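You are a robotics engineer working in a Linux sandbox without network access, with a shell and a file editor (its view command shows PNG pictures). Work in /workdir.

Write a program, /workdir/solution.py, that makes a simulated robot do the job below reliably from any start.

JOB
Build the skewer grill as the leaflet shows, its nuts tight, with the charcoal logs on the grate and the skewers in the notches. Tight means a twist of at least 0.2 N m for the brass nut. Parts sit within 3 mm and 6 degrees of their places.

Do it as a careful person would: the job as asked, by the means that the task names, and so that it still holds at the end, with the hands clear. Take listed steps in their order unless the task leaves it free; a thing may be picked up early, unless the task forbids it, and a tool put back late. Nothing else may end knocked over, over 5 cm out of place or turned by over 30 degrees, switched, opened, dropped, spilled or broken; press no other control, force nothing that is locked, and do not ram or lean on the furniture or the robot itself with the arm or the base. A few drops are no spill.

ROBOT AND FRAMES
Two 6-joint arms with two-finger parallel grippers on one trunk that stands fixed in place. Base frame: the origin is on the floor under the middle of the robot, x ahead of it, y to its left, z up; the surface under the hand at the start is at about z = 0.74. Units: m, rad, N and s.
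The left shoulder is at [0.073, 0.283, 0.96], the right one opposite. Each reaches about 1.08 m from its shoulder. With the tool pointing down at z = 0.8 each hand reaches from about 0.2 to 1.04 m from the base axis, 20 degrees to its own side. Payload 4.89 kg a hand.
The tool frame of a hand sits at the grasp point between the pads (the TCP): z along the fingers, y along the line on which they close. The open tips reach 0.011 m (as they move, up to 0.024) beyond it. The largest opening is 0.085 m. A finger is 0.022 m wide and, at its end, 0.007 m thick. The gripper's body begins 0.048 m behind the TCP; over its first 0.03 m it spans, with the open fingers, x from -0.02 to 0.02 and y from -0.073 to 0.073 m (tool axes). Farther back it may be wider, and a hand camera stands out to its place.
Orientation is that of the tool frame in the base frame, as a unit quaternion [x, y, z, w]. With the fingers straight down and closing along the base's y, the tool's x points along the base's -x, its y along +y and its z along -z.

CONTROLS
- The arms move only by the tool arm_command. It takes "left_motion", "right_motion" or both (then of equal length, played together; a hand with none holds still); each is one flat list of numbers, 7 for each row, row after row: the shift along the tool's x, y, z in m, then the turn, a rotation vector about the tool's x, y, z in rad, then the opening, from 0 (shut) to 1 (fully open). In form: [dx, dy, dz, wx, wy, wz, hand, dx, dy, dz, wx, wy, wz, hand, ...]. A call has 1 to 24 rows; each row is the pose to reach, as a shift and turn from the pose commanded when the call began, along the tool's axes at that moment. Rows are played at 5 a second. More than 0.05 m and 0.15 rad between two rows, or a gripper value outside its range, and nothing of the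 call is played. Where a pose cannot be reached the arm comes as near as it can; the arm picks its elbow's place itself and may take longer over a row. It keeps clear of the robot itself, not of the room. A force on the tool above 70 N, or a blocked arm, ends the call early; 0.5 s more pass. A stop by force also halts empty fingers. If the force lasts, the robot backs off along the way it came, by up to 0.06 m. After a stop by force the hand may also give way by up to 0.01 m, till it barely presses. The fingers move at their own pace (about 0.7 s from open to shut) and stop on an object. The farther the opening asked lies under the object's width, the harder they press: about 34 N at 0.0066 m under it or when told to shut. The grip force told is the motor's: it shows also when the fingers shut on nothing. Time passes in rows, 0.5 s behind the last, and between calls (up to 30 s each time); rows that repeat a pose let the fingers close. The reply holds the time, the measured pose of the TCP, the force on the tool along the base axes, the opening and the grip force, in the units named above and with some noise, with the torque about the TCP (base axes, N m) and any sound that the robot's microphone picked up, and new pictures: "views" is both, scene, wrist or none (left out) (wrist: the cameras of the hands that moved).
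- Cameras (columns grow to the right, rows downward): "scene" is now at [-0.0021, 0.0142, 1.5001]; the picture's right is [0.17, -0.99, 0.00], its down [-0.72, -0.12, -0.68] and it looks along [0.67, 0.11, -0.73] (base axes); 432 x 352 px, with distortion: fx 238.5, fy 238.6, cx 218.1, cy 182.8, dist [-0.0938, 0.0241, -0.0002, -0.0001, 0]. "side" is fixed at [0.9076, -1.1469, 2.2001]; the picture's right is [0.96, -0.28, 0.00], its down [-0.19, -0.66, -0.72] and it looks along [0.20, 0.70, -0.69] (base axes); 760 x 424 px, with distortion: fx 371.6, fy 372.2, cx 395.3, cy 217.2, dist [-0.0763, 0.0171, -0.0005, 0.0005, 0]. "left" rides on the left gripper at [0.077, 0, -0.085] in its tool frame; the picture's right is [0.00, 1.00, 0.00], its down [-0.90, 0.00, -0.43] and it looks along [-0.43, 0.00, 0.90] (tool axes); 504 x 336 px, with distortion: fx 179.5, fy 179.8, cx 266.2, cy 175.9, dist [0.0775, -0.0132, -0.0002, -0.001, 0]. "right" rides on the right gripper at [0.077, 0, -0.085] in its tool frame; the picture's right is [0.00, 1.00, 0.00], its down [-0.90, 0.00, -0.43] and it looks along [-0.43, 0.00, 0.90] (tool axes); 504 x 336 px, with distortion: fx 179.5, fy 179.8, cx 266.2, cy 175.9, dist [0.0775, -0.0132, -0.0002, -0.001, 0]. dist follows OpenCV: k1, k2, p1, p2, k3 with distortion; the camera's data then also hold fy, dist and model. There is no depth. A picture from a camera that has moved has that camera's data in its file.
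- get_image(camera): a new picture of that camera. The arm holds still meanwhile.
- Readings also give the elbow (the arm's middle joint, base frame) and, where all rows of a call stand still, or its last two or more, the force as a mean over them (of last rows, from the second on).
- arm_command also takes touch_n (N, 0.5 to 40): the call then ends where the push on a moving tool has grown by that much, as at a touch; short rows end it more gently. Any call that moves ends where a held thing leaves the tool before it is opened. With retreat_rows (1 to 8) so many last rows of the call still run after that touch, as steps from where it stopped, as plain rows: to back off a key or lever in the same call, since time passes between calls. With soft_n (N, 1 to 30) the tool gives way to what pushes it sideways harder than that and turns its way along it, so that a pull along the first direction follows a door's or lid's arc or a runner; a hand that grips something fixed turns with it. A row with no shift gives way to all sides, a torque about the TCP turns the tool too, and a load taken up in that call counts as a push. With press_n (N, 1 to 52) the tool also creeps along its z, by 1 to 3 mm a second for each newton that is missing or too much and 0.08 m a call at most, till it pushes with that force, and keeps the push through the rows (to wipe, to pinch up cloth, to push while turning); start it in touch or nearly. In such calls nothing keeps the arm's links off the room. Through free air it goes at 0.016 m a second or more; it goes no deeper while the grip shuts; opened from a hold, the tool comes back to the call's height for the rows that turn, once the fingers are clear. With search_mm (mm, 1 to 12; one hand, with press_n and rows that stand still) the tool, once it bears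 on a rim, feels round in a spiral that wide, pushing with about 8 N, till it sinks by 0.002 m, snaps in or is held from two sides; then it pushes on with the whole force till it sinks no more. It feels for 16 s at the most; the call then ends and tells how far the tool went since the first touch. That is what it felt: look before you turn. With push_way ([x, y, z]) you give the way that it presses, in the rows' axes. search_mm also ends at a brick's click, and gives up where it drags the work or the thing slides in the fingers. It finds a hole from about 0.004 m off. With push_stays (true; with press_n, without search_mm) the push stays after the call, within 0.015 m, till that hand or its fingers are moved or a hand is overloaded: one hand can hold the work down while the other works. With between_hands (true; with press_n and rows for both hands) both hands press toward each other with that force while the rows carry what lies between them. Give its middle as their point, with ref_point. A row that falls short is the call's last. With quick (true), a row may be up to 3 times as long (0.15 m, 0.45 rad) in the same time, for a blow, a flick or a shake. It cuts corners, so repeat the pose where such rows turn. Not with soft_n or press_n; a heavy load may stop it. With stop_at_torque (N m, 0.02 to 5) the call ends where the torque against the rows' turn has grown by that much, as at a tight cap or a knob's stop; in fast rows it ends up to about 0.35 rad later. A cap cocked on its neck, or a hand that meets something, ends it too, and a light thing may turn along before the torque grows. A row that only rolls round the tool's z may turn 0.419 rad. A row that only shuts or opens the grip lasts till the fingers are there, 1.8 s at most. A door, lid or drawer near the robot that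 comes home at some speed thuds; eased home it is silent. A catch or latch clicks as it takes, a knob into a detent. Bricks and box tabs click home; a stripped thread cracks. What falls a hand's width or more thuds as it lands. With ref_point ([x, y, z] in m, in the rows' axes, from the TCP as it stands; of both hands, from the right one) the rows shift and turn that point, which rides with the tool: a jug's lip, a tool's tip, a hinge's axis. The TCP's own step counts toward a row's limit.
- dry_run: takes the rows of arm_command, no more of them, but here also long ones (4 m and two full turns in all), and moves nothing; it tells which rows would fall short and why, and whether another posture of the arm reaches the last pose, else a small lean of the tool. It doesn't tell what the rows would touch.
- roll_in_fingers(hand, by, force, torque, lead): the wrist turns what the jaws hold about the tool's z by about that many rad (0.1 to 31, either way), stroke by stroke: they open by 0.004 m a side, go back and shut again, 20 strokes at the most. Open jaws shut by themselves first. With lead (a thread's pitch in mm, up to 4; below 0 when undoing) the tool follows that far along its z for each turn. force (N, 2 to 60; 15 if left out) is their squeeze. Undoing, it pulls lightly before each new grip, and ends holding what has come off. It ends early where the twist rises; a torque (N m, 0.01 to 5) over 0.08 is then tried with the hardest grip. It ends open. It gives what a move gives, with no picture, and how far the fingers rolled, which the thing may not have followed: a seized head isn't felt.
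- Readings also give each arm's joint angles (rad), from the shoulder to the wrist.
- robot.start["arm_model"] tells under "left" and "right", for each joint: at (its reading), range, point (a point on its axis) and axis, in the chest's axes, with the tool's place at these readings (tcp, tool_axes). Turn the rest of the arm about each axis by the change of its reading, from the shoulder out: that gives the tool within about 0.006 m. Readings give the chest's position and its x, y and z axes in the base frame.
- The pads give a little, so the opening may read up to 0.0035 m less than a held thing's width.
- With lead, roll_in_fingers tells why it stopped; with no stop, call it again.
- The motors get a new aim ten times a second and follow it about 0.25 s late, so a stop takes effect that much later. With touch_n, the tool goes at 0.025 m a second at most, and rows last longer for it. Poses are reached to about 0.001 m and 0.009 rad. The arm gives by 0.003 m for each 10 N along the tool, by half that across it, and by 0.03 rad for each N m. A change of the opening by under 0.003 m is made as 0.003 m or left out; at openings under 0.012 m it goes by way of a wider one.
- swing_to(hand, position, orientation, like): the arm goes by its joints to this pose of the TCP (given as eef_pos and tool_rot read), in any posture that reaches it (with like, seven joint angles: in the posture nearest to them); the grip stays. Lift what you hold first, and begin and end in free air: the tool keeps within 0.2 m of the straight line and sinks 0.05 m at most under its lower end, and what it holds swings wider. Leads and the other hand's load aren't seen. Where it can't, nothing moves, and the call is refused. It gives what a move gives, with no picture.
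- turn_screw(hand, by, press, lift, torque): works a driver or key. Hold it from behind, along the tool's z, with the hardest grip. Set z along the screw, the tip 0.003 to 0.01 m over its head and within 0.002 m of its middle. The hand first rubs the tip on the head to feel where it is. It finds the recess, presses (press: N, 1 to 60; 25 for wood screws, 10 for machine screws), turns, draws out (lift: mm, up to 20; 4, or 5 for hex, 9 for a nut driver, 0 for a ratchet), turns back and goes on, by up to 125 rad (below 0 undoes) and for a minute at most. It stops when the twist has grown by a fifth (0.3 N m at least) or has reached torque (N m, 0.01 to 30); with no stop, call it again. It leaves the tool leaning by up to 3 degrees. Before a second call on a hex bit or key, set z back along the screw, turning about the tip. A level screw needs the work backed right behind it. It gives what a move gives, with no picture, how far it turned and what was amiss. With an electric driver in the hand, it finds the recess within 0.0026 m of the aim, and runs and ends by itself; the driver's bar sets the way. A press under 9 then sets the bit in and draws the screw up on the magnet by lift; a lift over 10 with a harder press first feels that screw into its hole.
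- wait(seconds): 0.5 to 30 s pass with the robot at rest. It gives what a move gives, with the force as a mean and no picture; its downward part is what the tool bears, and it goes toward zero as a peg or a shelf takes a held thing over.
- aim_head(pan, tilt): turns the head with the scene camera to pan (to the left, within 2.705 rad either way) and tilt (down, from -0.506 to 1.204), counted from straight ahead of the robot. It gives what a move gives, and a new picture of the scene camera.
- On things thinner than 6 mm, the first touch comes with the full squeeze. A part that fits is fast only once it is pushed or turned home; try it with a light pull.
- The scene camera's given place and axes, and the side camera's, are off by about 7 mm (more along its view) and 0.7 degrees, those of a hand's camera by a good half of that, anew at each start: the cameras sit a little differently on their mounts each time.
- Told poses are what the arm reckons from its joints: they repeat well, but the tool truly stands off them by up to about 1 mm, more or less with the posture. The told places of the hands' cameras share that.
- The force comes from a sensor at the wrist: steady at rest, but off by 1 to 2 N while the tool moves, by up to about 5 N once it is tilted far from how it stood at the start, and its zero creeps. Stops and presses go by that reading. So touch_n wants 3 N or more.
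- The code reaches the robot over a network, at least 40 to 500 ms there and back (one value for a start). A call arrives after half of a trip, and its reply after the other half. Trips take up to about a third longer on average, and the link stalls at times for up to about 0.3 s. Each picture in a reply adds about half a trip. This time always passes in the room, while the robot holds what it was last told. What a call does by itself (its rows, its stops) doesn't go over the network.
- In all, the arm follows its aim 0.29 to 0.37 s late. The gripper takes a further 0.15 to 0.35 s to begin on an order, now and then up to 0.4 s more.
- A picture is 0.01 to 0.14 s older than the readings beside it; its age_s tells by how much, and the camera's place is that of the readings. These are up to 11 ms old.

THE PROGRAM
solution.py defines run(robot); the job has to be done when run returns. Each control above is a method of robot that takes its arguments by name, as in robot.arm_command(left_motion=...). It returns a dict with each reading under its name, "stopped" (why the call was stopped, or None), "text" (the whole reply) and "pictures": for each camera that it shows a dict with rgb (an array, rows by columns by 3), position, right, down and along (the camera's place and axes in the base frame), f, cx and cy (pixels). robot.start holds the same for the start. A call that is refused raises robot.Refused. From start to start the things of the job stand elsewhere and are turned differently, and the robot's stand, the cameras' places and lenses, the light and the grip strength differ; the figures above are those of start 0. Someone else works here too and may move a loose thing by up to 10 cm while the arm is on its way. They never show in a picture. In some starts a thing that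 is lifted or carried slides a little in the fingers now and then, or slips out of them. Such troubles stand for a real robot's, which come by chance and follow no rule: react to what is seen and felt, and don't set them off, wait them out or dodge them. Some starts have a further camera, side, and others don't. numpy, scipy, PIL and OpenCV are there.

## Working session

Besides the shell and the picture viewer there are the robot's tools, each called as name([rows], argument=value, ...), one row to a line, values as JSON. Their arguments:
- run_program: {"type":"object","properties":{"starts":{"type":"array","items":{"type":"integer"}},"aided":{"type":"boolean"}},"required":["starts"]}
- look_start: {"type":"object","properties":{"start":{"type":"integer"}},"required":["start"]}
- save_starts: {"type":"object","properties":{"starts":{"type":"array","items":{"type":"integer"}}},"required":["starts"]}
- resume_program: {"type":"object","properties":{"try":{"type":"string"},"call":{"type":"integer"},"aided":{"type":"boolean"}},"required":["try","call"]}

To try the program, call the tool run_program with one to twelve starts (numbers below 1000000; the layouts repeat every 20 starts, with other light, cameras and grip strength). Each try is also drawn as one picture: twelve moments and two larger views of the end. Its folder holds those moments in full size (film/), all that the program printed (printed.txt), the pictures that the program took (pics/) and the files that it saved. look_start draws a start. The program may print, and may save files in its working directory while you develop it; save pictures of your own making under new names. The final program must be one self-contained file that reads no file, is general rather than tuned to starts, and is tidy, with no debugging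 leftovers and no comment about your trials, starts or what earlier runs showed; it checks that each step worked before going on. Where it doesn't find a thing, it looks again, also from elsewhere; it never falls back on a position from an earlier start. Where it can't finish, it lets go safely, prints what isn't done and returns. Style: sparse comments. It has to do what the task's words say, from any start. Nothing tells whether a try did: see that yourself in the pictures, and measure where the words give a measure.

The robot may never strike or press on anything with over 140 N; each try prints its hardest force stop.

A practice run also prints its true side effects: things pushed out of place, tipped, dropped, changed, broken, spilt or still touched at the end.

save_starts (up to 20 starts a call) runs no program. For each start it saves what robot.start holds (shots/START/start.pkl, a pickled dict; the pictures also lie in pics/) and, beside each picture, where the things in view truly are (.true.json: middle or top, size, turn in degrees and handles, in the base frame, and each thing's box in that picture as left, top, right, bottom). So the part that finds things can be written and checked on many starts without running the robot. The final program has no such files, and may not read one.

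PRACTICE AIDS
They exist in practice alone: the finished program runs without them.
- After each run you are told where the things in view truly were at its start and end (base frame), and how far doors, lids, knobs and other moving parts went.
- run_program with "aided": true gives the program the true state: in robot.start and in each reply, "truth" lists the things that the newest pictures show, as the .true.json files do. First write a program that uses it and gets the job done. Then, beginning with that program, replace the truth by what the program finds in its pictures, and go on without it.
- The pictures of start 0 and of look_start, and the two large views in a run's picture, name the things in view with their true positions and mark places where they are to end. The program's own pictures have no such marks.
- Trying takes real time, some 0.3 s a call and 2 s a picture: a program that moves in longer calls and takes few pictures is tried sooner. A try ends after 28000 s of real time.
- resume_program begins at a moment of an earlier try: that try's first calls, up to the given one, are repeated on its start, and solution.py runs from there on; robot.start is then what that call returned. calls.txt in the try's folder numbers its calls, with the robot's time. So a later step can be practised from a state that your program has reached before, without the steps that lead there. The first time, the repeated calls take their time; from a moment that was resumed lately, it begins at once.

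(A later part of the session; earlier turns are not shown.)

```bash
cd /workdir; sed -n 1,620p solution.py
```

```text
"""Builds the skewer grill: grate, logs, bricks, rails, nuts and skewers, in the leaflet's order."""
import collections
import functools
import itertools

import cv2
import numpy as np
from scipy.linalg import block_diag
from scipy.spatial import ConvexHull
from scipy.spatial.transform import Rotation

MM = 0.001
TABLE = 0.74
QUARTER = np.pi / 2
X, Y, Z = np.eye(3)
DIRECTIONS = Rotation.random(300, random_state=0).apply(Z)


def pose(xyz=(0, 0, 0), yaw=0.0, pitch=0.0, roll=0.0):
    T = np.eye(4)
    T[:3, :3] = Rotation.from_euler('ZYX', [yaw, pitch, roll]).as_matrix()
    T[:3, 3] = xyz
    return T


def inv(T):
    out = np.eye(4)
    out[:3, :3] = T[:3, :3].T
    out[:3, 3] = -T[:3, 3] @ T[:3, :3]
    return out


def apply(T, points):
    return np.asarray(points) @ T[:3, :3].T + T[:3, 3]


def twist(x):
    T = np.eye(4)
    T[:3, :3] = Rotation.from_rotvec(x[3:]).as_matrix()
    T[:3, 3] = x[:3]
    return T


def untwist(T):
    return np.r_[T[:3, 3], Rotation.from_matrix(T[:3, :3]).as_rotvec()]


def raised(T, dz):
    return pose((0, 0, dz)) @ T


def yaw_of(T):
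    return np.arctan2(T[1, 0], T[0, 0])


def wrap(angle, period=2 * np.pi):
    return (angle + period / 2) % period - period / 2


def unit(v):
    return v / (np.linalg.norm(v, axis=-1, keepdims=True) + 1e-12)


def angle_between(a, b):
    return np.arccos(np.clip(a @ b, -1, 1))


def turning(a, b):
    """The shortest turn from one direction to another, as a rotation vector."""
    return unit(np.cross(a, b)) * angle_between(a, b) if a @ b > -0.9999 else np.pi * unit(np.cross(a, (0, 1, 0.01)))


def turn_about(point, rotvec):
    return pose(point) @ twist(np.r_[0, 0, 0, rotvec]) @ pose(-point)


def axes(origin, y, z):
    T = pose(origin)
    T[:3, :3] = np.transpose([np.cross(y, z), y, z])
    return T


# ---------------------------------------------------------------- shapes, in mm

def box(x, y, z):
    return np.array(list(itertools.product(x, y, z)), float)


def prism(radius, ends, sides=16, axis=2, phase=0.0):
    a = phase + np.arange(sides) * 2 * np.pi / sides
    points = np.array([(radius * np.cos(t), radius * np.sin(t), e) for t in a for e in ends])
    return np.roll(points, axis + 1, axis=1)


def mirrored(solids, x=(1, -1), y=(1, -1)):
    return [s * (a, b, 1) for s in solids for a in x for b in y]


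class Shape:
    """A union of convex solids, with points along the edges that a camera can see. A hole is a pose and a radius."""

    def __init__(self, solids, holes=(), step=2.5, useful=lambda points, tangents: True):
        self.solids = [s * MM for s in solids]
        self.hulls = hulls = [ConvexHull(s) for s in self.solids]
        faces = [np.unique(h.equations.round(7), axis=0) for h in hulls]
        most = max(map(len, faces))
        self.planes = np.array([f[np.arange(most) % len(f)] for f in faces])
        self.corners = np.vstack(self.solids)
        self.low, self.high = self.corners.min(0), self.corners.max(0)
        self.middle = (self.low + self.high) / 2
        self.radius = np.linalg.norm(self.corners - self.middle, axis=1).max()
        edges = np.array([e for h in hulls for e in self.edges_of(h, step * MM)])
        p, n1, n2 = edges[:, 0], edges[:, 2], edges[:, 3]
        cos = (n1 * n2).sum(1, keepdims=True)
        for way in (unit(n1 + n2), unit(n1 - n2 * cos) - 0.1 * n2, unit(n2 - n1 * cos) - 0.1 * n1):
            edges[self.depth(p + 0.2 * MM * way) > 0, 1] = 0
        spokes = [(T @ pose(yaw=t), radius) for T, radius in holes for t in np.arange(16) * np.pi / 8]
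        rims = [[apply(T, (radius, 0, 0)) * MM, T[:3, 1], T[:3, 2], T[:3, 2]] for T, radius in spokes]
        smooth, hole = np.r_[cos[:, 0] > 0.8, np.zeros(len(rims), bool)], np.arange(len(edges) + len(rims)) >= len(edges)
        edges = np.concatenate([edges, np.reshape(rims, (-1, 4, 3))])
        keep = edges[:, 1].any(1) & useful(edges[:, 0] / MM, edges[:, 1])
        self.points, self.tangents, self.n1, self.n2 = edges[keep].transpose(1, 0, 2)
        self.smooth, self.hole = smooth[keep], hole[keep]
        self.area, volume = sum(h.area for h in hulls), np.array([h.volume for h in hulls])
        random = np.random.default_rng(0)
        self.inner = np.array([random.dirichlet(np.full(len(self.solids[k]), 1.5 / len(self.solids[k]))) @ self.solids[k] * 0.9
                               + self.solids[k].mean(0) * 0.1 for k in random.choice(len(hulls), 150, p=volume / volume.sum())])

    @staticmethod
    def edges_of(hull, step):
        for i, corners in enumerate(hull.simplices):
            for k, j in enumerate(hull.neighbors[i]):
                n1, n2 = hull.equations[i, :3], hull.equations[j, :3]
                if j > i and n1 @ n2 < 0.9999:
                    a, b = hull.points[np.delete(corners, k)]
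                    count = max(1, round(np.linalg.norm(b - a) / step))
                    for t in (np.arange(count) + 0.5) / count:
                        yield a + (b - a) * t, unit(b - a), n1, n2

    def skin(self):
        """Points spread evenly over the surface, their normals, and which of them can be seen from each of the DIRECTIONS."""
        triangles = np.concatenate([h.points[h.simplices] for h in self.hulls])
        normals = np.concatenate([h.equations[:, :3] for h in self.hulls])
        areas = np.cumsum(np.linalg.norm(np.cross(*(triangles[:, 1:] - triangles[:, :1]).transpose(1, 0, 2)), axis=1))
        chosen = np.searchsorted(areas, (np.arange(2400) + 0.5) / 2400 * areas[-1])
        points = np.einsum('nk,nkj->nj', np.random.default_rng(0).dirichlet((1, 1, 1), 2400), triangles[chosen])
        outside = self.depth(points + 0.2 * MM * normals[chosen]) < 0
        points, normals = points[outside], normals[chosen][outside]
        bare = [~self.hides(way * 0.5, points + 0.2 * MM * normals) | (normals @ way < 0.1) for way in DIRECTIONS]
        return points.astype(np.float32), normals.astype(np.float32), np.array(bare)

    def depth(self, points):
        """How far each point lies inside; below zero for points outside."""
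        return -(self.planes[..., :3] @ points.T + self.planes[..., 3:]).max(1).min(0)

    def lowest(self, T):
        return apply(T, self.corners)[:, 2].min()

    def hides(self, eye, points, margin=0.0):
        planes = self.planes.astype(np.float32)
        rays = (points - eye).astype(np.float32)
        slope = planes[..., :3] @ rays.T
        t = (margin - planes[..., :3] @ eye - planes[..., 3]).astype(np.float32)[..., None] / np.where(slope == 0, 1e-9, slope)
        enter = np.where(slope < 0, t, 0).max(1)
        leave = np.where(slope >= 0, t, 1).min(1)
        return (enter < np.minimum(leave, 1) - 1e-4).any(0)


BOARD, FLOOR, KERB, POST, STUD = 8.0, 29.0, 37.0, 89.0, 106.0
STUD_U, STUD_V = 135.2, 58.0
NOTCHES = (-69, -23, 23, 69)
FOOD, TAPER = 40, 88


def frame_shape():
    u0, u1, v0, v1, up = 122.8, 147.5, 45.6, 70.4, (FLOOR, POST)
    corner = [box((u0, u1), (v0, v1), up), prism(3, (POST, STUD)) + (STUD_U, STUD_V, 0),
              box((u0 - 8, u0), (v0, v0 + 2), up), box((u0 - 8, u0), (v1 - 2, v1), up),
              box((u0, u0 + 2), (v0 - 8, v0), up), box((u1 - 2, u1), (v0 - 8, v0), up)]
    side = [box((-4, 4), (v0, v1), up), box((-12, 12), (v0, v0 + 2), up), box((-12, 12), (v1 - 2, v1), up),
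            box((-117.5, 117.5), (31, 33.8), (FLOOR, KERB))]
    end = [box((114.6, 117.5), (-31, 31), (FLOOR, KERB))]
    plate = box((-u1, u1), (-v1, v1), (FLOOR - 4, FLOOR))
    return Shape([plate] + mirrored(corner) + mirrored(side, x=(1,)) + mirrored(end, y=(1,)), step=3)


def grate_shape():
    bars = [box((u - 2.85, u + 2.85), (-24, 24), (10, 18)) for u in np.linspace(-109.65, 109.65, 17)]
    return Shape(mirrored([box((-112.5, 112.5), (24, 29), (0, 18))], x=(1,)) + bars, step=4)


def brick_shape(length):
    corner = np.array([(length / 2 - 1.5 + 1.5 * np.cos(t), 7.5 + 1.5 * np.sin(t), z) for t in np.linspace(0, QUARTER, 4) for z in (0, 60)])
    return Shape([np.vstack(mirrored([corner]))])


def rail_shape():
    fin = (-2.05, 2.05)
    teeth = [(-92, -86.5, -77.5, -71.5)] + [(u - 20.5, u - 14.5, u + 14.5, u + 20.5) for u in (-46, 0, 46)] + [(71.5, 77.5, 86.5, 92)]
    solids = [np.vstack([box((a, d), fin, (12,)), box((b, c), fin, (22,))]) for a, b, c, d in teeth]
    solids += [box((-148, 148), (-11, 11), (0, 5)), box((-92, 92), fin, (5, 12))]
    return Shape(solids, holes=[(pose((s * STUD_U, 0, 5)), 3.9) for s in (1, -1)])


def skewer_shape():
    """The point lies toward +x. Of the uneven food only the edges across the stick count; fine fits go by the shaft and its blunt end."""
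    def turned(*rings):
        return np.vstack([prism(radius, ends, 12, 0) for radius, ends in rings]) + (0, 0, 11)

    meat = [turned((6.5, (u - 10, u + 10)), (9.8, (u - 8.5, u + 8.5)), (11, (u - 5, u + 5))) for u in (-28.5, 0, 28.5)]
    pepper = [turned((9.8, (u - 3, u + 3)), (11, (u - 1.5, u + 1.5))) for u in (-14.25, 14.25)]
    return Shape([turned((2, (-100, TAPER)), (0.4, (100,)))] + meat + pepper,
                 useful=lambda p, t: (abs(p[:, 0]) > FOOD) | (abs(t[:, 0]) < 0.1) & (np.hypot(p[:, 1], p[:, 2] - 11) < 10))


def log_shape():
    return Shape([prism(16.1, (-30, 30), 6, 0) + (0, 0, 14)], holes=[(pose((30 * s, 0, 14), pitch=s * QUARTER), 4.9) for s in (1, -1)])


def nut_shape():
    return Shape([prism(12.5, (4, 14.2), 24), prism(6.5, (0, 4), 16)], holes=[(pose((0, 0, 14.2)), 3.3), (pose(pitch=np.pi), 3.3)])


SHAPES = {
    'leaflet': Shape([np.vstack([box((-210, 210), (0, 1), (5,)), box((-210, 210), (152, 153), (268,))])], step=10),
    'board': Shape([box((-113, 113), (-113, 113), (0, BOARD))], step=6),
    'frame': frame_shape(),
    'grate': grate_shape(),
    'log': log_shape(),
    'long brick': brick_shape(116),
    'short brick': brick_shape(89),
    'rail': rail_shape(),
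    'nut': nut_shape(),
    'skewer': skewer_shape(),
}


def fan(first, second, count, arc=2 * np.pi):
    return [first * np.cos(a) + second * np.sin(a) for a in np.arange(count) * arc / count]


# How a part can lie: which of its directions point up, how many regrips that is from upright,
# and from what tilt it settles there by itself.
BRICK_RESTS = [((Z, -Z), 0, 0), ((X, -X), 1, 0), ((Y, -Y), 2, 0)]
RESTS = {
    'grate': [((Z,), 0, 0.85), ((X, -X, Y, -Y), 1, 0), ((-Z,), 2, 0)],
    'log': [(fan(Z, Y, 6), 0, 0.3), ((X, -X), 1, 0)],
    'long brick': BRICK_RESTS,
    'short brick': BRICK_RESTS,
    'rail': [((Z,), 0, 0.9), ([s * Y * np.sin(2.06) + Z * np.cos(2.06) for s in (1, -1)], 1, 0)],
    'nut': [((Z,), 0, 0.4), (fan(X, Y, 24), 1, 0.2), ((-Z,), 2, 0)],
    'skewer': [(fan(Z, Y, 72), 0, 0.3)],
}


class Thing:
    def __init__(self, kind, T):
        self.kind, self.shape, self.T = kind, SHAPES[kind], T

    @property
    def middle(self):
        return apply(self.T, self.shape.middle)

    @property
    def bottom(self):
        return self.shape.lowest(self.T)

    @property
    def top(self):
        return apply(self.T, self.shape.corners)[:, 2].max()

    @property
    def upright(self):
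        return self.T[2, 2] > np.cos(0.04)

    def footprint(self):
        corners = apply(self.T, box(*zip(self.shape.low, self.shape.high)))
        return cv2.convexHull(corners[:, :2].astype(np.float32))[:, 0]

    def right_axes(self):
        """Of the axes that describe the same solid, takes the most upright."""
        up = max(RESTS[self.kind][0][0], key=lambda up: up @ self.T[2, :3])
        self.T = self.T @ turn_about(self.shape.middle, turning(Z, up))


# ---------------------------------------------------------------- the gripper, in its tool frame

STROKE = 0.0852


def tip_reach(opening):
    return 0.011 + np.sqrt(0.0575 ** 2 - (opening / 2 - 0.0057) ** 2) - 0.044


def finger_solids(opening):
    h, tip = opening / 2 / MM, tip_reach(opening) / MM
    pad = box((-11, 11), (h, h + 7), (tip - 38, tip))
    back = np.vstack([box((-11, 11), (h + 2, h + 7.5), (tip - 4,)), box((-13.5, 13.5), (h + 2, h + 12.5), (tip - 12, tip - 44))])
    link = np.vstack([box((-20, 20), (h + 4, h + 14), (tip - 38,)), box((-20, 20), (h - 2, h + 33), (tip - 50,)),
                      box((-20, 20), (5, 73), (-90,)), box((-14, 14), (64 + h / 5,), (-70,))])
    return mirrored([pad, back, link], x=(1,))


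PALM = [box((-30, 30), (-38, 38), (-95, -56)), prism(39, (-200, -90), 12)]
HOUSINGS = [box((63, 99), (-21, 21), (-124, -80)), box((-60, -30), (-25, 25), (-130, -78))]


# ---------------------------------------------------------------- pictures

class Camera:
    """A hand camera: its told place on the tool, and how it truly sits against that."""

    def __init__(self, mount):
        self.mount, self.error = mount, np.eye(4)
        self.blue = None


class View:
    def __init__(self, camera, picture, tool, opening):
        self.camera, self.tool, self.opening = camera, tool, opening
        self.told = tool @ camera.mount
        self.rgb = np.asarray(picture['rgb'], np.uint8)
        self.focal = np.array([picture['f'], picture.get('fy', picture['f'])])
        self.centre = np.array([picture['cx'], picture['cy']])
        self.dist = np.asarray(picture.get('dist', np.zeros(5)), float)
        self.size = np.array(self.rgb.shape[1::-1])
        self.free = np.zeros(self.rgb.shape[:2], np.uint8)
        self.free[3:-3, 3:-3] = 1
        for solid in finger_solids(opening) + PALM[:1]:
            outline = self.outline(apply(tool, solid * MM))
            cv2.fillConvexPoly(self.free, outline, 0)
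            cv2.polylines(self.free, [outline], True, 0, 7)

    @property
    def T(self):
        return self.told @ self.camera.error

    def project(self, points):
        c = apply(inv(self.T), points)
        xy = c[..., :2] / np.maximum(c[..., 2:], 1e-3)
        x, y, r2 = xy[..., 0], xy[..., 1], (xy ** 2).sum(-1)
        k1, k2, p1, p2, k3 = self.dist
        r2 = np.minimum(r2, 3.5)
        gain = 1 + r2 * (k1 + r2 * (k2 + r2 * k3))
        near = r2 < 3.5
        bent = np.stack([x * gain + near * (2 * p1 * x * y + p2 * (r2 + 2 * x * x)),
                         y * gain + near * (2 * p2 * x * y + p1 * (r2 + 2 * y * y))], -1)
        return np.clip(bent * self.focal + self.centre, -5000, 5000)

    def outline(self, corners):
        steps = np.linspace(0, 1, 5)[:, None, None, None]
        points = (corners[:, None] * steps + corners[None] * (1 - steps)).reshape(-1, 3)
        points = points[apply(inv(self.T), points)[:, 2] > 0.004]
        if len(points) < 3:
            return np.full((1, 1, 2), -100, np.int32)
        return cv2.convexHull(self.project(points).round().astype(np.int32))

    def shows(self, pixels):
        at = np.clip(pixels.round().astype(int), 0, self.size - 1)
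        return self.free[at[..., 1], at[..., 0]] > 0


@functools.lru_cache(12)
def gradient_of(view):
    image = cv2.GaussianBlur(np.sqrt(view.rgb.astype(np.float32) + 25), (0, 0), 0.6)
    return [cv2.Sobel(image, -1, *d, ksize=3, scale=1 / 8) for d in ((1, 0), (0, 1))]


def camera_pose(picture):
    u, _, v = np.linalg.svd(np.array([picture['right'], picture['down'], picture['along']], float).T)
    T = pose(picture['position'])
    T[:3, :3] = u @ v
    return T


def sample(image, pixels, how=cv2.INTER_LINEAR):
    pixels = pixels.astype(np.float32)
    return cv2.remap(image, pixels[..., 0], pixels[..., 1], how, borderMode=cv2.BORDER_REPLICATE)


def hidden_from(eye, points, things, own=None):
    hidden, rays = np.zeros(len(points), bool), points - eye
    for thing in things:
        to = thing.middle - eye
        along = np.clip(rays @ to / (rays ** 2).sum(1), 0, 1)
        close = ~hidden & (np.linalg.norm(rays * along[:, None] - to, axis=1) < thing.shape.radius + 0.004)
        if close.any():
            back = inv(thing.T)
            hidden[close] = thing.shape.hides(apply(back, eye), apply(back, points[close]), -0.1 * MM if thing is own else 0.3 * MM)
    return hidden


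def unhidden(view, points, things, own=None):
    seen = view.shows(view.project(points))
    seen[seen] = ~hidden_from(view.T[:3, 3], points[seen], things, own)
    return seen


# ---------------------------------------------------------------- fitting shapes to the edges in pictures

def leeway(x=0.01, y=0.01, z=0.01, roll=1e-5, pitch=1e-5, yaw=1e-5, about=np.eye(4)):
    """How far a fit may shift a thing (mm) and turn it, by axes given in its own: an information matrix."""
    S = block_diag(about[:3, :3], about[:3, :3]) * (x * MM, y * MM, z * MM, roll, pitch, yaw)
    S[:3, 3:] = np.cross(about[:3, 3], S[3:, 3:].T).T
    return np.linalg.inv(S @ S.T)


def level_leeway(thing, z=0.01):
    round_ = thing.kind == 'nut' and abs(thing.T[2, 2]) > 0.9
    return leeway(50, 50, z, yaw=1e-5 if round_ else 1, about=inv(thing.T) @ pose(thing.middle))


ON_TABLE = leeway(50, 50, yaw=1)
ON_MOUNT = leeway(6, 6, 8, 0.01, 0.01, 0.01)

# How far from the model's edges the picture is searched, round by round: pixels.
FINE, ROUGH, WIDE = (3, 3, 2, 2, 1.5, 1, 1, 1), (5, 4, 3, 2, 2, 1.5, 1, 1), (8, 6, 5, 4, 3, 3, 2, 2, 1.5, 1, 1, 1)


class Edges:
    """The edge points of one thing that one view should show."""

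    def __init__(self, thing, view, gradient, others):
        self.thing, self.view, self.gradient = thing, view, gradient
        shape = thing.shape
        toward = apply(inv(thing.T), view.T[:3, 3]) - shape.points
        f1, f2 = (shape.n1 * toward).sum(1) > 0, (shape.n2 * toward).sum(1) > 0
        index = np.flatnonzero((f1 != f2) | (f1 & f2 & ~shape.smooth))
        index = index[unhidden(view, apply(thing.T, shape.points[index]), others, thing)]
        self.points, self.tangents, self.rim = shape.points[index], shape.tangents[index], ((f1 != f2) | shape.hole)[index]

    def measure(self, reach):
        T = self.thing.T
        return nearest_edges(self.view, self.gradient, apply(T, self.points), self.tangents @ T[:3, :3].T, reach)


def nearest_edges(view, gradient, points, tangents, reach):
    """Per point: its place, pixels per metre of shift, pixels to the edge found, and a weight."""
    at = view.project(points)
    J = (view.project(points[:, None] + np.eye(3) * 1e-5) - at[:, None]) / 1e-5
    tangent = np.einsum('nij,ni->nj', J, tangents)
    normal = unit(tangent)[:, ::-1] * (1, -1)
    steps = np.arange(-2 * reach - 1, 2 * reach + 1.1, 0.5)
    pixels = at[:, None] + normal[:, None] * steps[:, None]
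    strength = across(gradient, pixels, normal[:, None])
    a, b, c = strength[:, :-2], strength[:, 1:-1], strength[:, 2:]
    score = (b >= a) * (b > c) * np.sqrt(b) * np.exp(-0.5 * (steps[1:-1] / reach) ** 2) * view.shows(pixels[:, 1:-1])
    best = np.arange(len(at)), score.argmax(1)
    a, b, c = a[best], b[best], c[best]
    offset = steps[1:-1][best[1]] + 0.25 * (a - c) / np.minimum(a - 2 * b + c, -1e-6)
    weight = (score[best] > 0) * b ** 2 / (b ** 2 + 0.6 ** 2) * np.minimum(np.linalg.norm(tangent, axis=1) * 0.0025, 1.5)
    return points, np.einsum('nij,nj->ni', J, normal), offset * (weight > 0), weight


def across(gradient, pixels, normal):
    gx, gy = (sample(g, pixels, cv2.INTER_CUBIC) for g in gradient)
    return np.linalg.norm(gx * normal[..., :1] + gy * normal[..., 1:], axis=-1)


def fit(things, views, others=(), slack=ON_TABLE, reaches=FINE, cameras=(), riders=()):
    """Moves the things, and the cameras named, till their edges lie on those of the pictures. Riders go with the first thing."""
    movers = [*things, *cameras]
    began = [t.T for t in things]
    seats = {rider: inv(things[0].T) @ rider.T for rider in riders}
    prior = block_diag(*[slack] * len(things), *[ON_MOUNT] * len(cameras))
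    scene = [*things] + [t for t in others if t not in things]
    gradients = [gradient_of(v) for v in views]
    for turn, reach in enumerate(reaches):
        if turn % 4 == 0:
            sets = [Edges(t, v, g, scene) for t in (*things, *riders) for v, g in zip(views, gradients)]
            sets = [e for e in sets if len(e.points) > 3]
        rows = []
        for e in sets:
            points, g, offset, weight = e.measure(reach)
            weight = weight * np.where(e.rim, 1, 0.5) * np.where(points[:, 2] < TABLE + 0.002, 0.3, 1)
            if e.thing.kind == 'skewer' and reaches[0] <= FINE[0]:
                weight = weight * (abs(e.points[:, 0]) > FOOD * MM) * (e.points[:, 0] < TAPER * MM)
            mover = things[0] if e.thing in seats else e.thing
            blocks = [(mover, mover.T, 1)] + [(e.view.camera, e.view.T, -1)] * (e.view.camera in cameras)
            J = np.hstack([s * np.hstack([g @ T[:3, :3], np.cross(points - T[:3, 3], g) @ T[:3, :3]]) for _, T, s in blocks])
            rows.append((np.concatenate([6 * movers.index(m) + np.arange(6) for m, _, _ in blocks]), J, offset, weight))
        drift = np.concatenate([untwist(inv(T) @ t.T) for t, T in zip(things, began)] + [untwist(c.error) for c in cameras])
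        step = np.zeros(len(prior))
        for _ in range(4):
            H, b = prior.copy(), -prior @ drift
            for index, J, offset, weight in rows:
                w = weight / (1 + ((offset - J @ step[index]) / (0.4 * reach)) ** 2)
                H[np.ix_(index, index)] += (J.T * w) @ J
                b[index] += (J.T * w) @ offset
            step = np.linalg.solve(H, b)
        for mover, x in zip(movers, step.reshape(-1, 6)):
            if mover in things:
                mover.T = mover.T @ twist(x)
            else:
                mover.error = mover.error @ twist(x)
        for rider, seat in seats.items():
            rider.T = things[0].T @ seat


# ---------------------------------------------------------------- finding things by colour

BLUE, DARK, GREY, BEIGE, RED, MEAT, BRASS, GREEN, GLARE, UNSEEN = range(10)

# Class, then mean and spread of ln(R/G), ln(G/B) and ln(brightness), all counted from the table's colour.
# The last three are what overexposure makes of pale things, of brass and of red brick.
COLOURS = [(BLUE, (0.0, 0.0, -0.2), (0.055, 0.05, 0.5)), (DARK, (0.2, 0.15, -0.95), (0.05, 0.05, 0.3)),
           (GREY, (0.22, 0.21, 0.15), (0.05, 0.05, 0.35)), (BEIGE, (0.31, 0.4, 0.0), (0.05, 0.055, 0.45)),
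           (RED, (0.72, 0.43, -0.3), (0.08, 0.07, 0.5)), (MEAT, (0.5, 0.53, 0.0), (0.07, 0.07, 0.4)),
           (BRASS, (0.38, 0.9, 0.0), (0.08, 0.17, 0.5)), (GREEN, (0.05, 0.65, -0.3), (0.1, 0.2, 0.5)),
           (GLARE, (0.18, 0.25, 0.36), (0.05, 0.09, 0.2)), (BRASS, (0.2, 0.56, 0.18), (0.06, 0.1, 0.2)),
           (RED, (0.57, 0.42, 0.0), (0.04, 0.035, 0.1))]

# Classes of a thing's colour, height of the plan in which it is looked for, and its length and width there.
LOOKS = {'frame': ((DARK,), 28, 295, 141), 'grate': ((DARK, GREY, BEIGE, GLARE), 12, 225, 58), 'log': ((DARK,), 20, 60, 28),
         'long brick': ((BEIGE, GLARE), 57, 116, 18), 'short brick': ((RED,), 57, 89, 18), 'nut': ((BRASS,), 12, 22, 22),
         'rail': ((GREY, DARK, GLARE), 5, 296, 22), 'skewer': ((MEAT, GREEN), 20, 78, 22),
         'leaflet': ((GREY, GLARE), 5, 420, 40), 'board': ((GREY, BEIGE, MEAT, GREEN, GLARE), 8, 226, 226)}
# The evidence from which a thing counts as found, where that isn't 0.5.
SURE = {'leaflet': 0.4, 'frame': 0.4, 'board': 0.4, 'long brick': 0.65, 'short brick': 0.6, 'grate': 0.55, 'rail': 0.55}
CELL = 2.5 * MM
WORKTOP = (0.2, 1.25, -0.85, 0.9)


def labels(view):
    if not hasattr(view, 'labels'):
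        image = cv2.GaussianBlur(view.rgb.astype(np.float32), (0, 0), 0.7) + 8
        bluish = (image[..., 2] > 1.12 * image[..., 0]) & (image[..., 1] > 1.06 * image[..., 0]) & (image[..., 2] > 80) & (view.free > 0)
        if bluish.mean() > 0.08 or view.camera.blue is None:
            view.camera.blue = np.median(image[bluish], axis=0) if bluish.any() else np.array([115, 140, 170])
        r, g, b = np.log(image / view.camera.blue).astype(np.float32).transpose(2, 0, 1)
        features = np.stack([r - g, g - b, (r + g + b) / 3], -1)
        cost = [(((features - np.float32(mean)) / np.float32(spread)) ** 2).sum(-1) for _, mean, spread in COLOURS]
        view.labels = np.array([c[0] for c in COLOURS], np.uint8)[np.argmin(cost, axis=0)]
        view.labels[view.free == 0] = UNSEEN
    return view.labels


def plan_view(views, classes, z, area):
    """For each cell of a level plane, the share of the views that show these classes there."""
    x0, x1, y0, y1 = area
    rows, cols = int((x1 - x0) / CELL / 4) + 1, int((y1 - y0) / CELL / 4) + 1
    i, j = np.mgrid[:rows, :cols] * 4 + 1.5
    points = np.stack([x0 + i * CELL, y0 + j * CELL, np.full(i.shape, z)], -1)
    value, trust = np.zeros(UNSEEN + 1, np.float32), np.full(UNSEEN + 1, 0.5, np.float32)
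    value[list(classes)] = trust[list(classes)] = trust[BLUE] = 1
    trust[UNSEEN] = 0
    total, weight = 0, 0.02
    for view in views:
        pixels, steep = (cv2.resize(a.astype(np.float32), None, fx=4, fy=4)
                         for a in (view.project(points), unit(view.T[:3, 3] - points)[..., 2] ** 3))
        seen = sample(labels(view), pixels, cv2.INTER_NEAREST)
        total, weight = total + value[seen] * steep, weight + trust[seen] * steep
    return total / weight


def table_outline(views):
    blue = cv2.morphologyEx((plan_view(views, (BLUE,), TABLE, WORKTOP) > 0.6).astype(np.uint8), cv2.MORPH_OPEN, np.ones((9, 9)))
    _, parts, stats, _ = cv2.connectedComponentsWithStats(blue)
    cells = np.argwhere(np.isin(parts, 1 + np.flatnonzero(stats[1:, 4] > 0.2 * stats[1:, 4].max(initial=0))))
    return (cv2.boxPoints(cv2.minAreaRect(cells.astype(np.float32))) * CELL + WORKTOP[::2]).astype(np.float32)


def proposals(kind, views, area, count, allowed):
    """The likeliest places of an upright thing on the table: rectangles of its colour with none around them."""
    classes, height, length, width = LOOKS[kind]
    plan = plan_view(views, classes, TABLE + height * MM, area)
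    a, b = length * MM / CELL / 2, width * MM / CELL / 2
    size = int(np.hypot(a, b)) + 7
    i, j = np.mgrid[-size:size + 1, -size:size + 1]
    best, turn = np.full(plan.shape, -1, np.float32), np.zeros(plan.shape)
    for yaw in np.arange(0, np.pi * (2 if kind == 'leaflet' else 1), min(0.25, 2.5 / a)):
        u, v = i * np.cos(yaw) + j * np.sin(yaw), j * np.cos(yaw) - i * np.sin(yaw)
        out = np.maximum(abs(u) - a, abs(v) - b)
        inside, ring = out < -0.3, (out > 0.8) & (out < 5)
        sides, ends = ring & (abs(u) < a) & ((v < 0) | (kind != 'leaflet')), ring & (abs(v) < b)
        kernel = inside / inside.sum() - 0.7 * sides / sides.sum() - 0.3 * ends / ends.sum()
        score = cv2.filter2D(plan, -1, kernel.astype(np.float32), borderType=cv2.BORDER_CONSTANT)
        turn[score > best] = yaw
        best = np.maximum(best, score)
    found = []
    i, j = np.indices(best.shape)
    best[~allowed(np.stack([area[0] + i * CELL, area[2] + j * CELL], -1))] = -1
    for _ in range(count):
        at = np.unravel_index(best.argmax(), best.shape)
        if best[at] < 0.25:
            break
        yaw = turn[at]
        T = pose((area[0] + at[0] * CELL, area[2] + at[1] * CELL, TABLE), yaw)
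        found.append(Thing(kind, T @ pose((0, -0.02 * (kind == 'leaflet'), 0))))
        u, v = (i - at[0]) * np.cos(yaw) + (j - at[1]) * np.sin(yaw), (j - at[1]) * np.cos(yaw) - (i - at[0]) * np.sin(yaw)
        best[(abs(u) < 1.6 * a) & (abs(v) < 1.6 * b)] = -1
    return found


def within(outline, xy, margin=0.0):
    """Whether points lie inside a convex outline, by at least the margin."""
    inward = unit(np.roll(outline, -1, 0) - outline)[:, ::-1] * (-1, 1)
    inward *= np.sign(inward[0] @ (outline.mean(0) - outline[0]))
    return (xy @ inward.T - (outline * inward).sum(1)).min(-1) > margin


def evidence(things, views, others):
    """How well the pictures bear things out where they are believed to be: 0 to 1, or None if they are out of sight."""
    colours, edges = [], []
    for view, thing in itertools.product(views, things):
        rest, classes, eye = [t for t in others if t is not thing], LOOKS[thing.kind][0], view.T[:3, 3]
        points = apply(thing.T, thing.shape.inner)
        points = points[unhidden(view, points, rest)]
        e = Edges(thing, view, gradient_of(view), rest + [thing])
        if len(points) > 10 and e.rim.sum() > 5:
            colours.append(np.isin(sample(labels(view), view.project(points)[None], cv2.INTER_NEAREST)[0], classes))
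            points, _, offset, weight = e.measure(1.5)
            alike = hidden_from(eye, points + 0.2 * unit(points - eye), [t for t in rest if LOOKS[t.kind][0] == classes])
            edges.append(np.maximum((abs(offset) < 1.2) & (weight > 0.15), 0.5 * alike)[e.rim])
    return min(1, 0.15 + np.concatenate(colours).mean()) * np.concatenate(edges).mean() if colours else None


def settle(thing, views, others, slack, reaches=FINE):
    fit([thing], views, others, slack, reaches)
```

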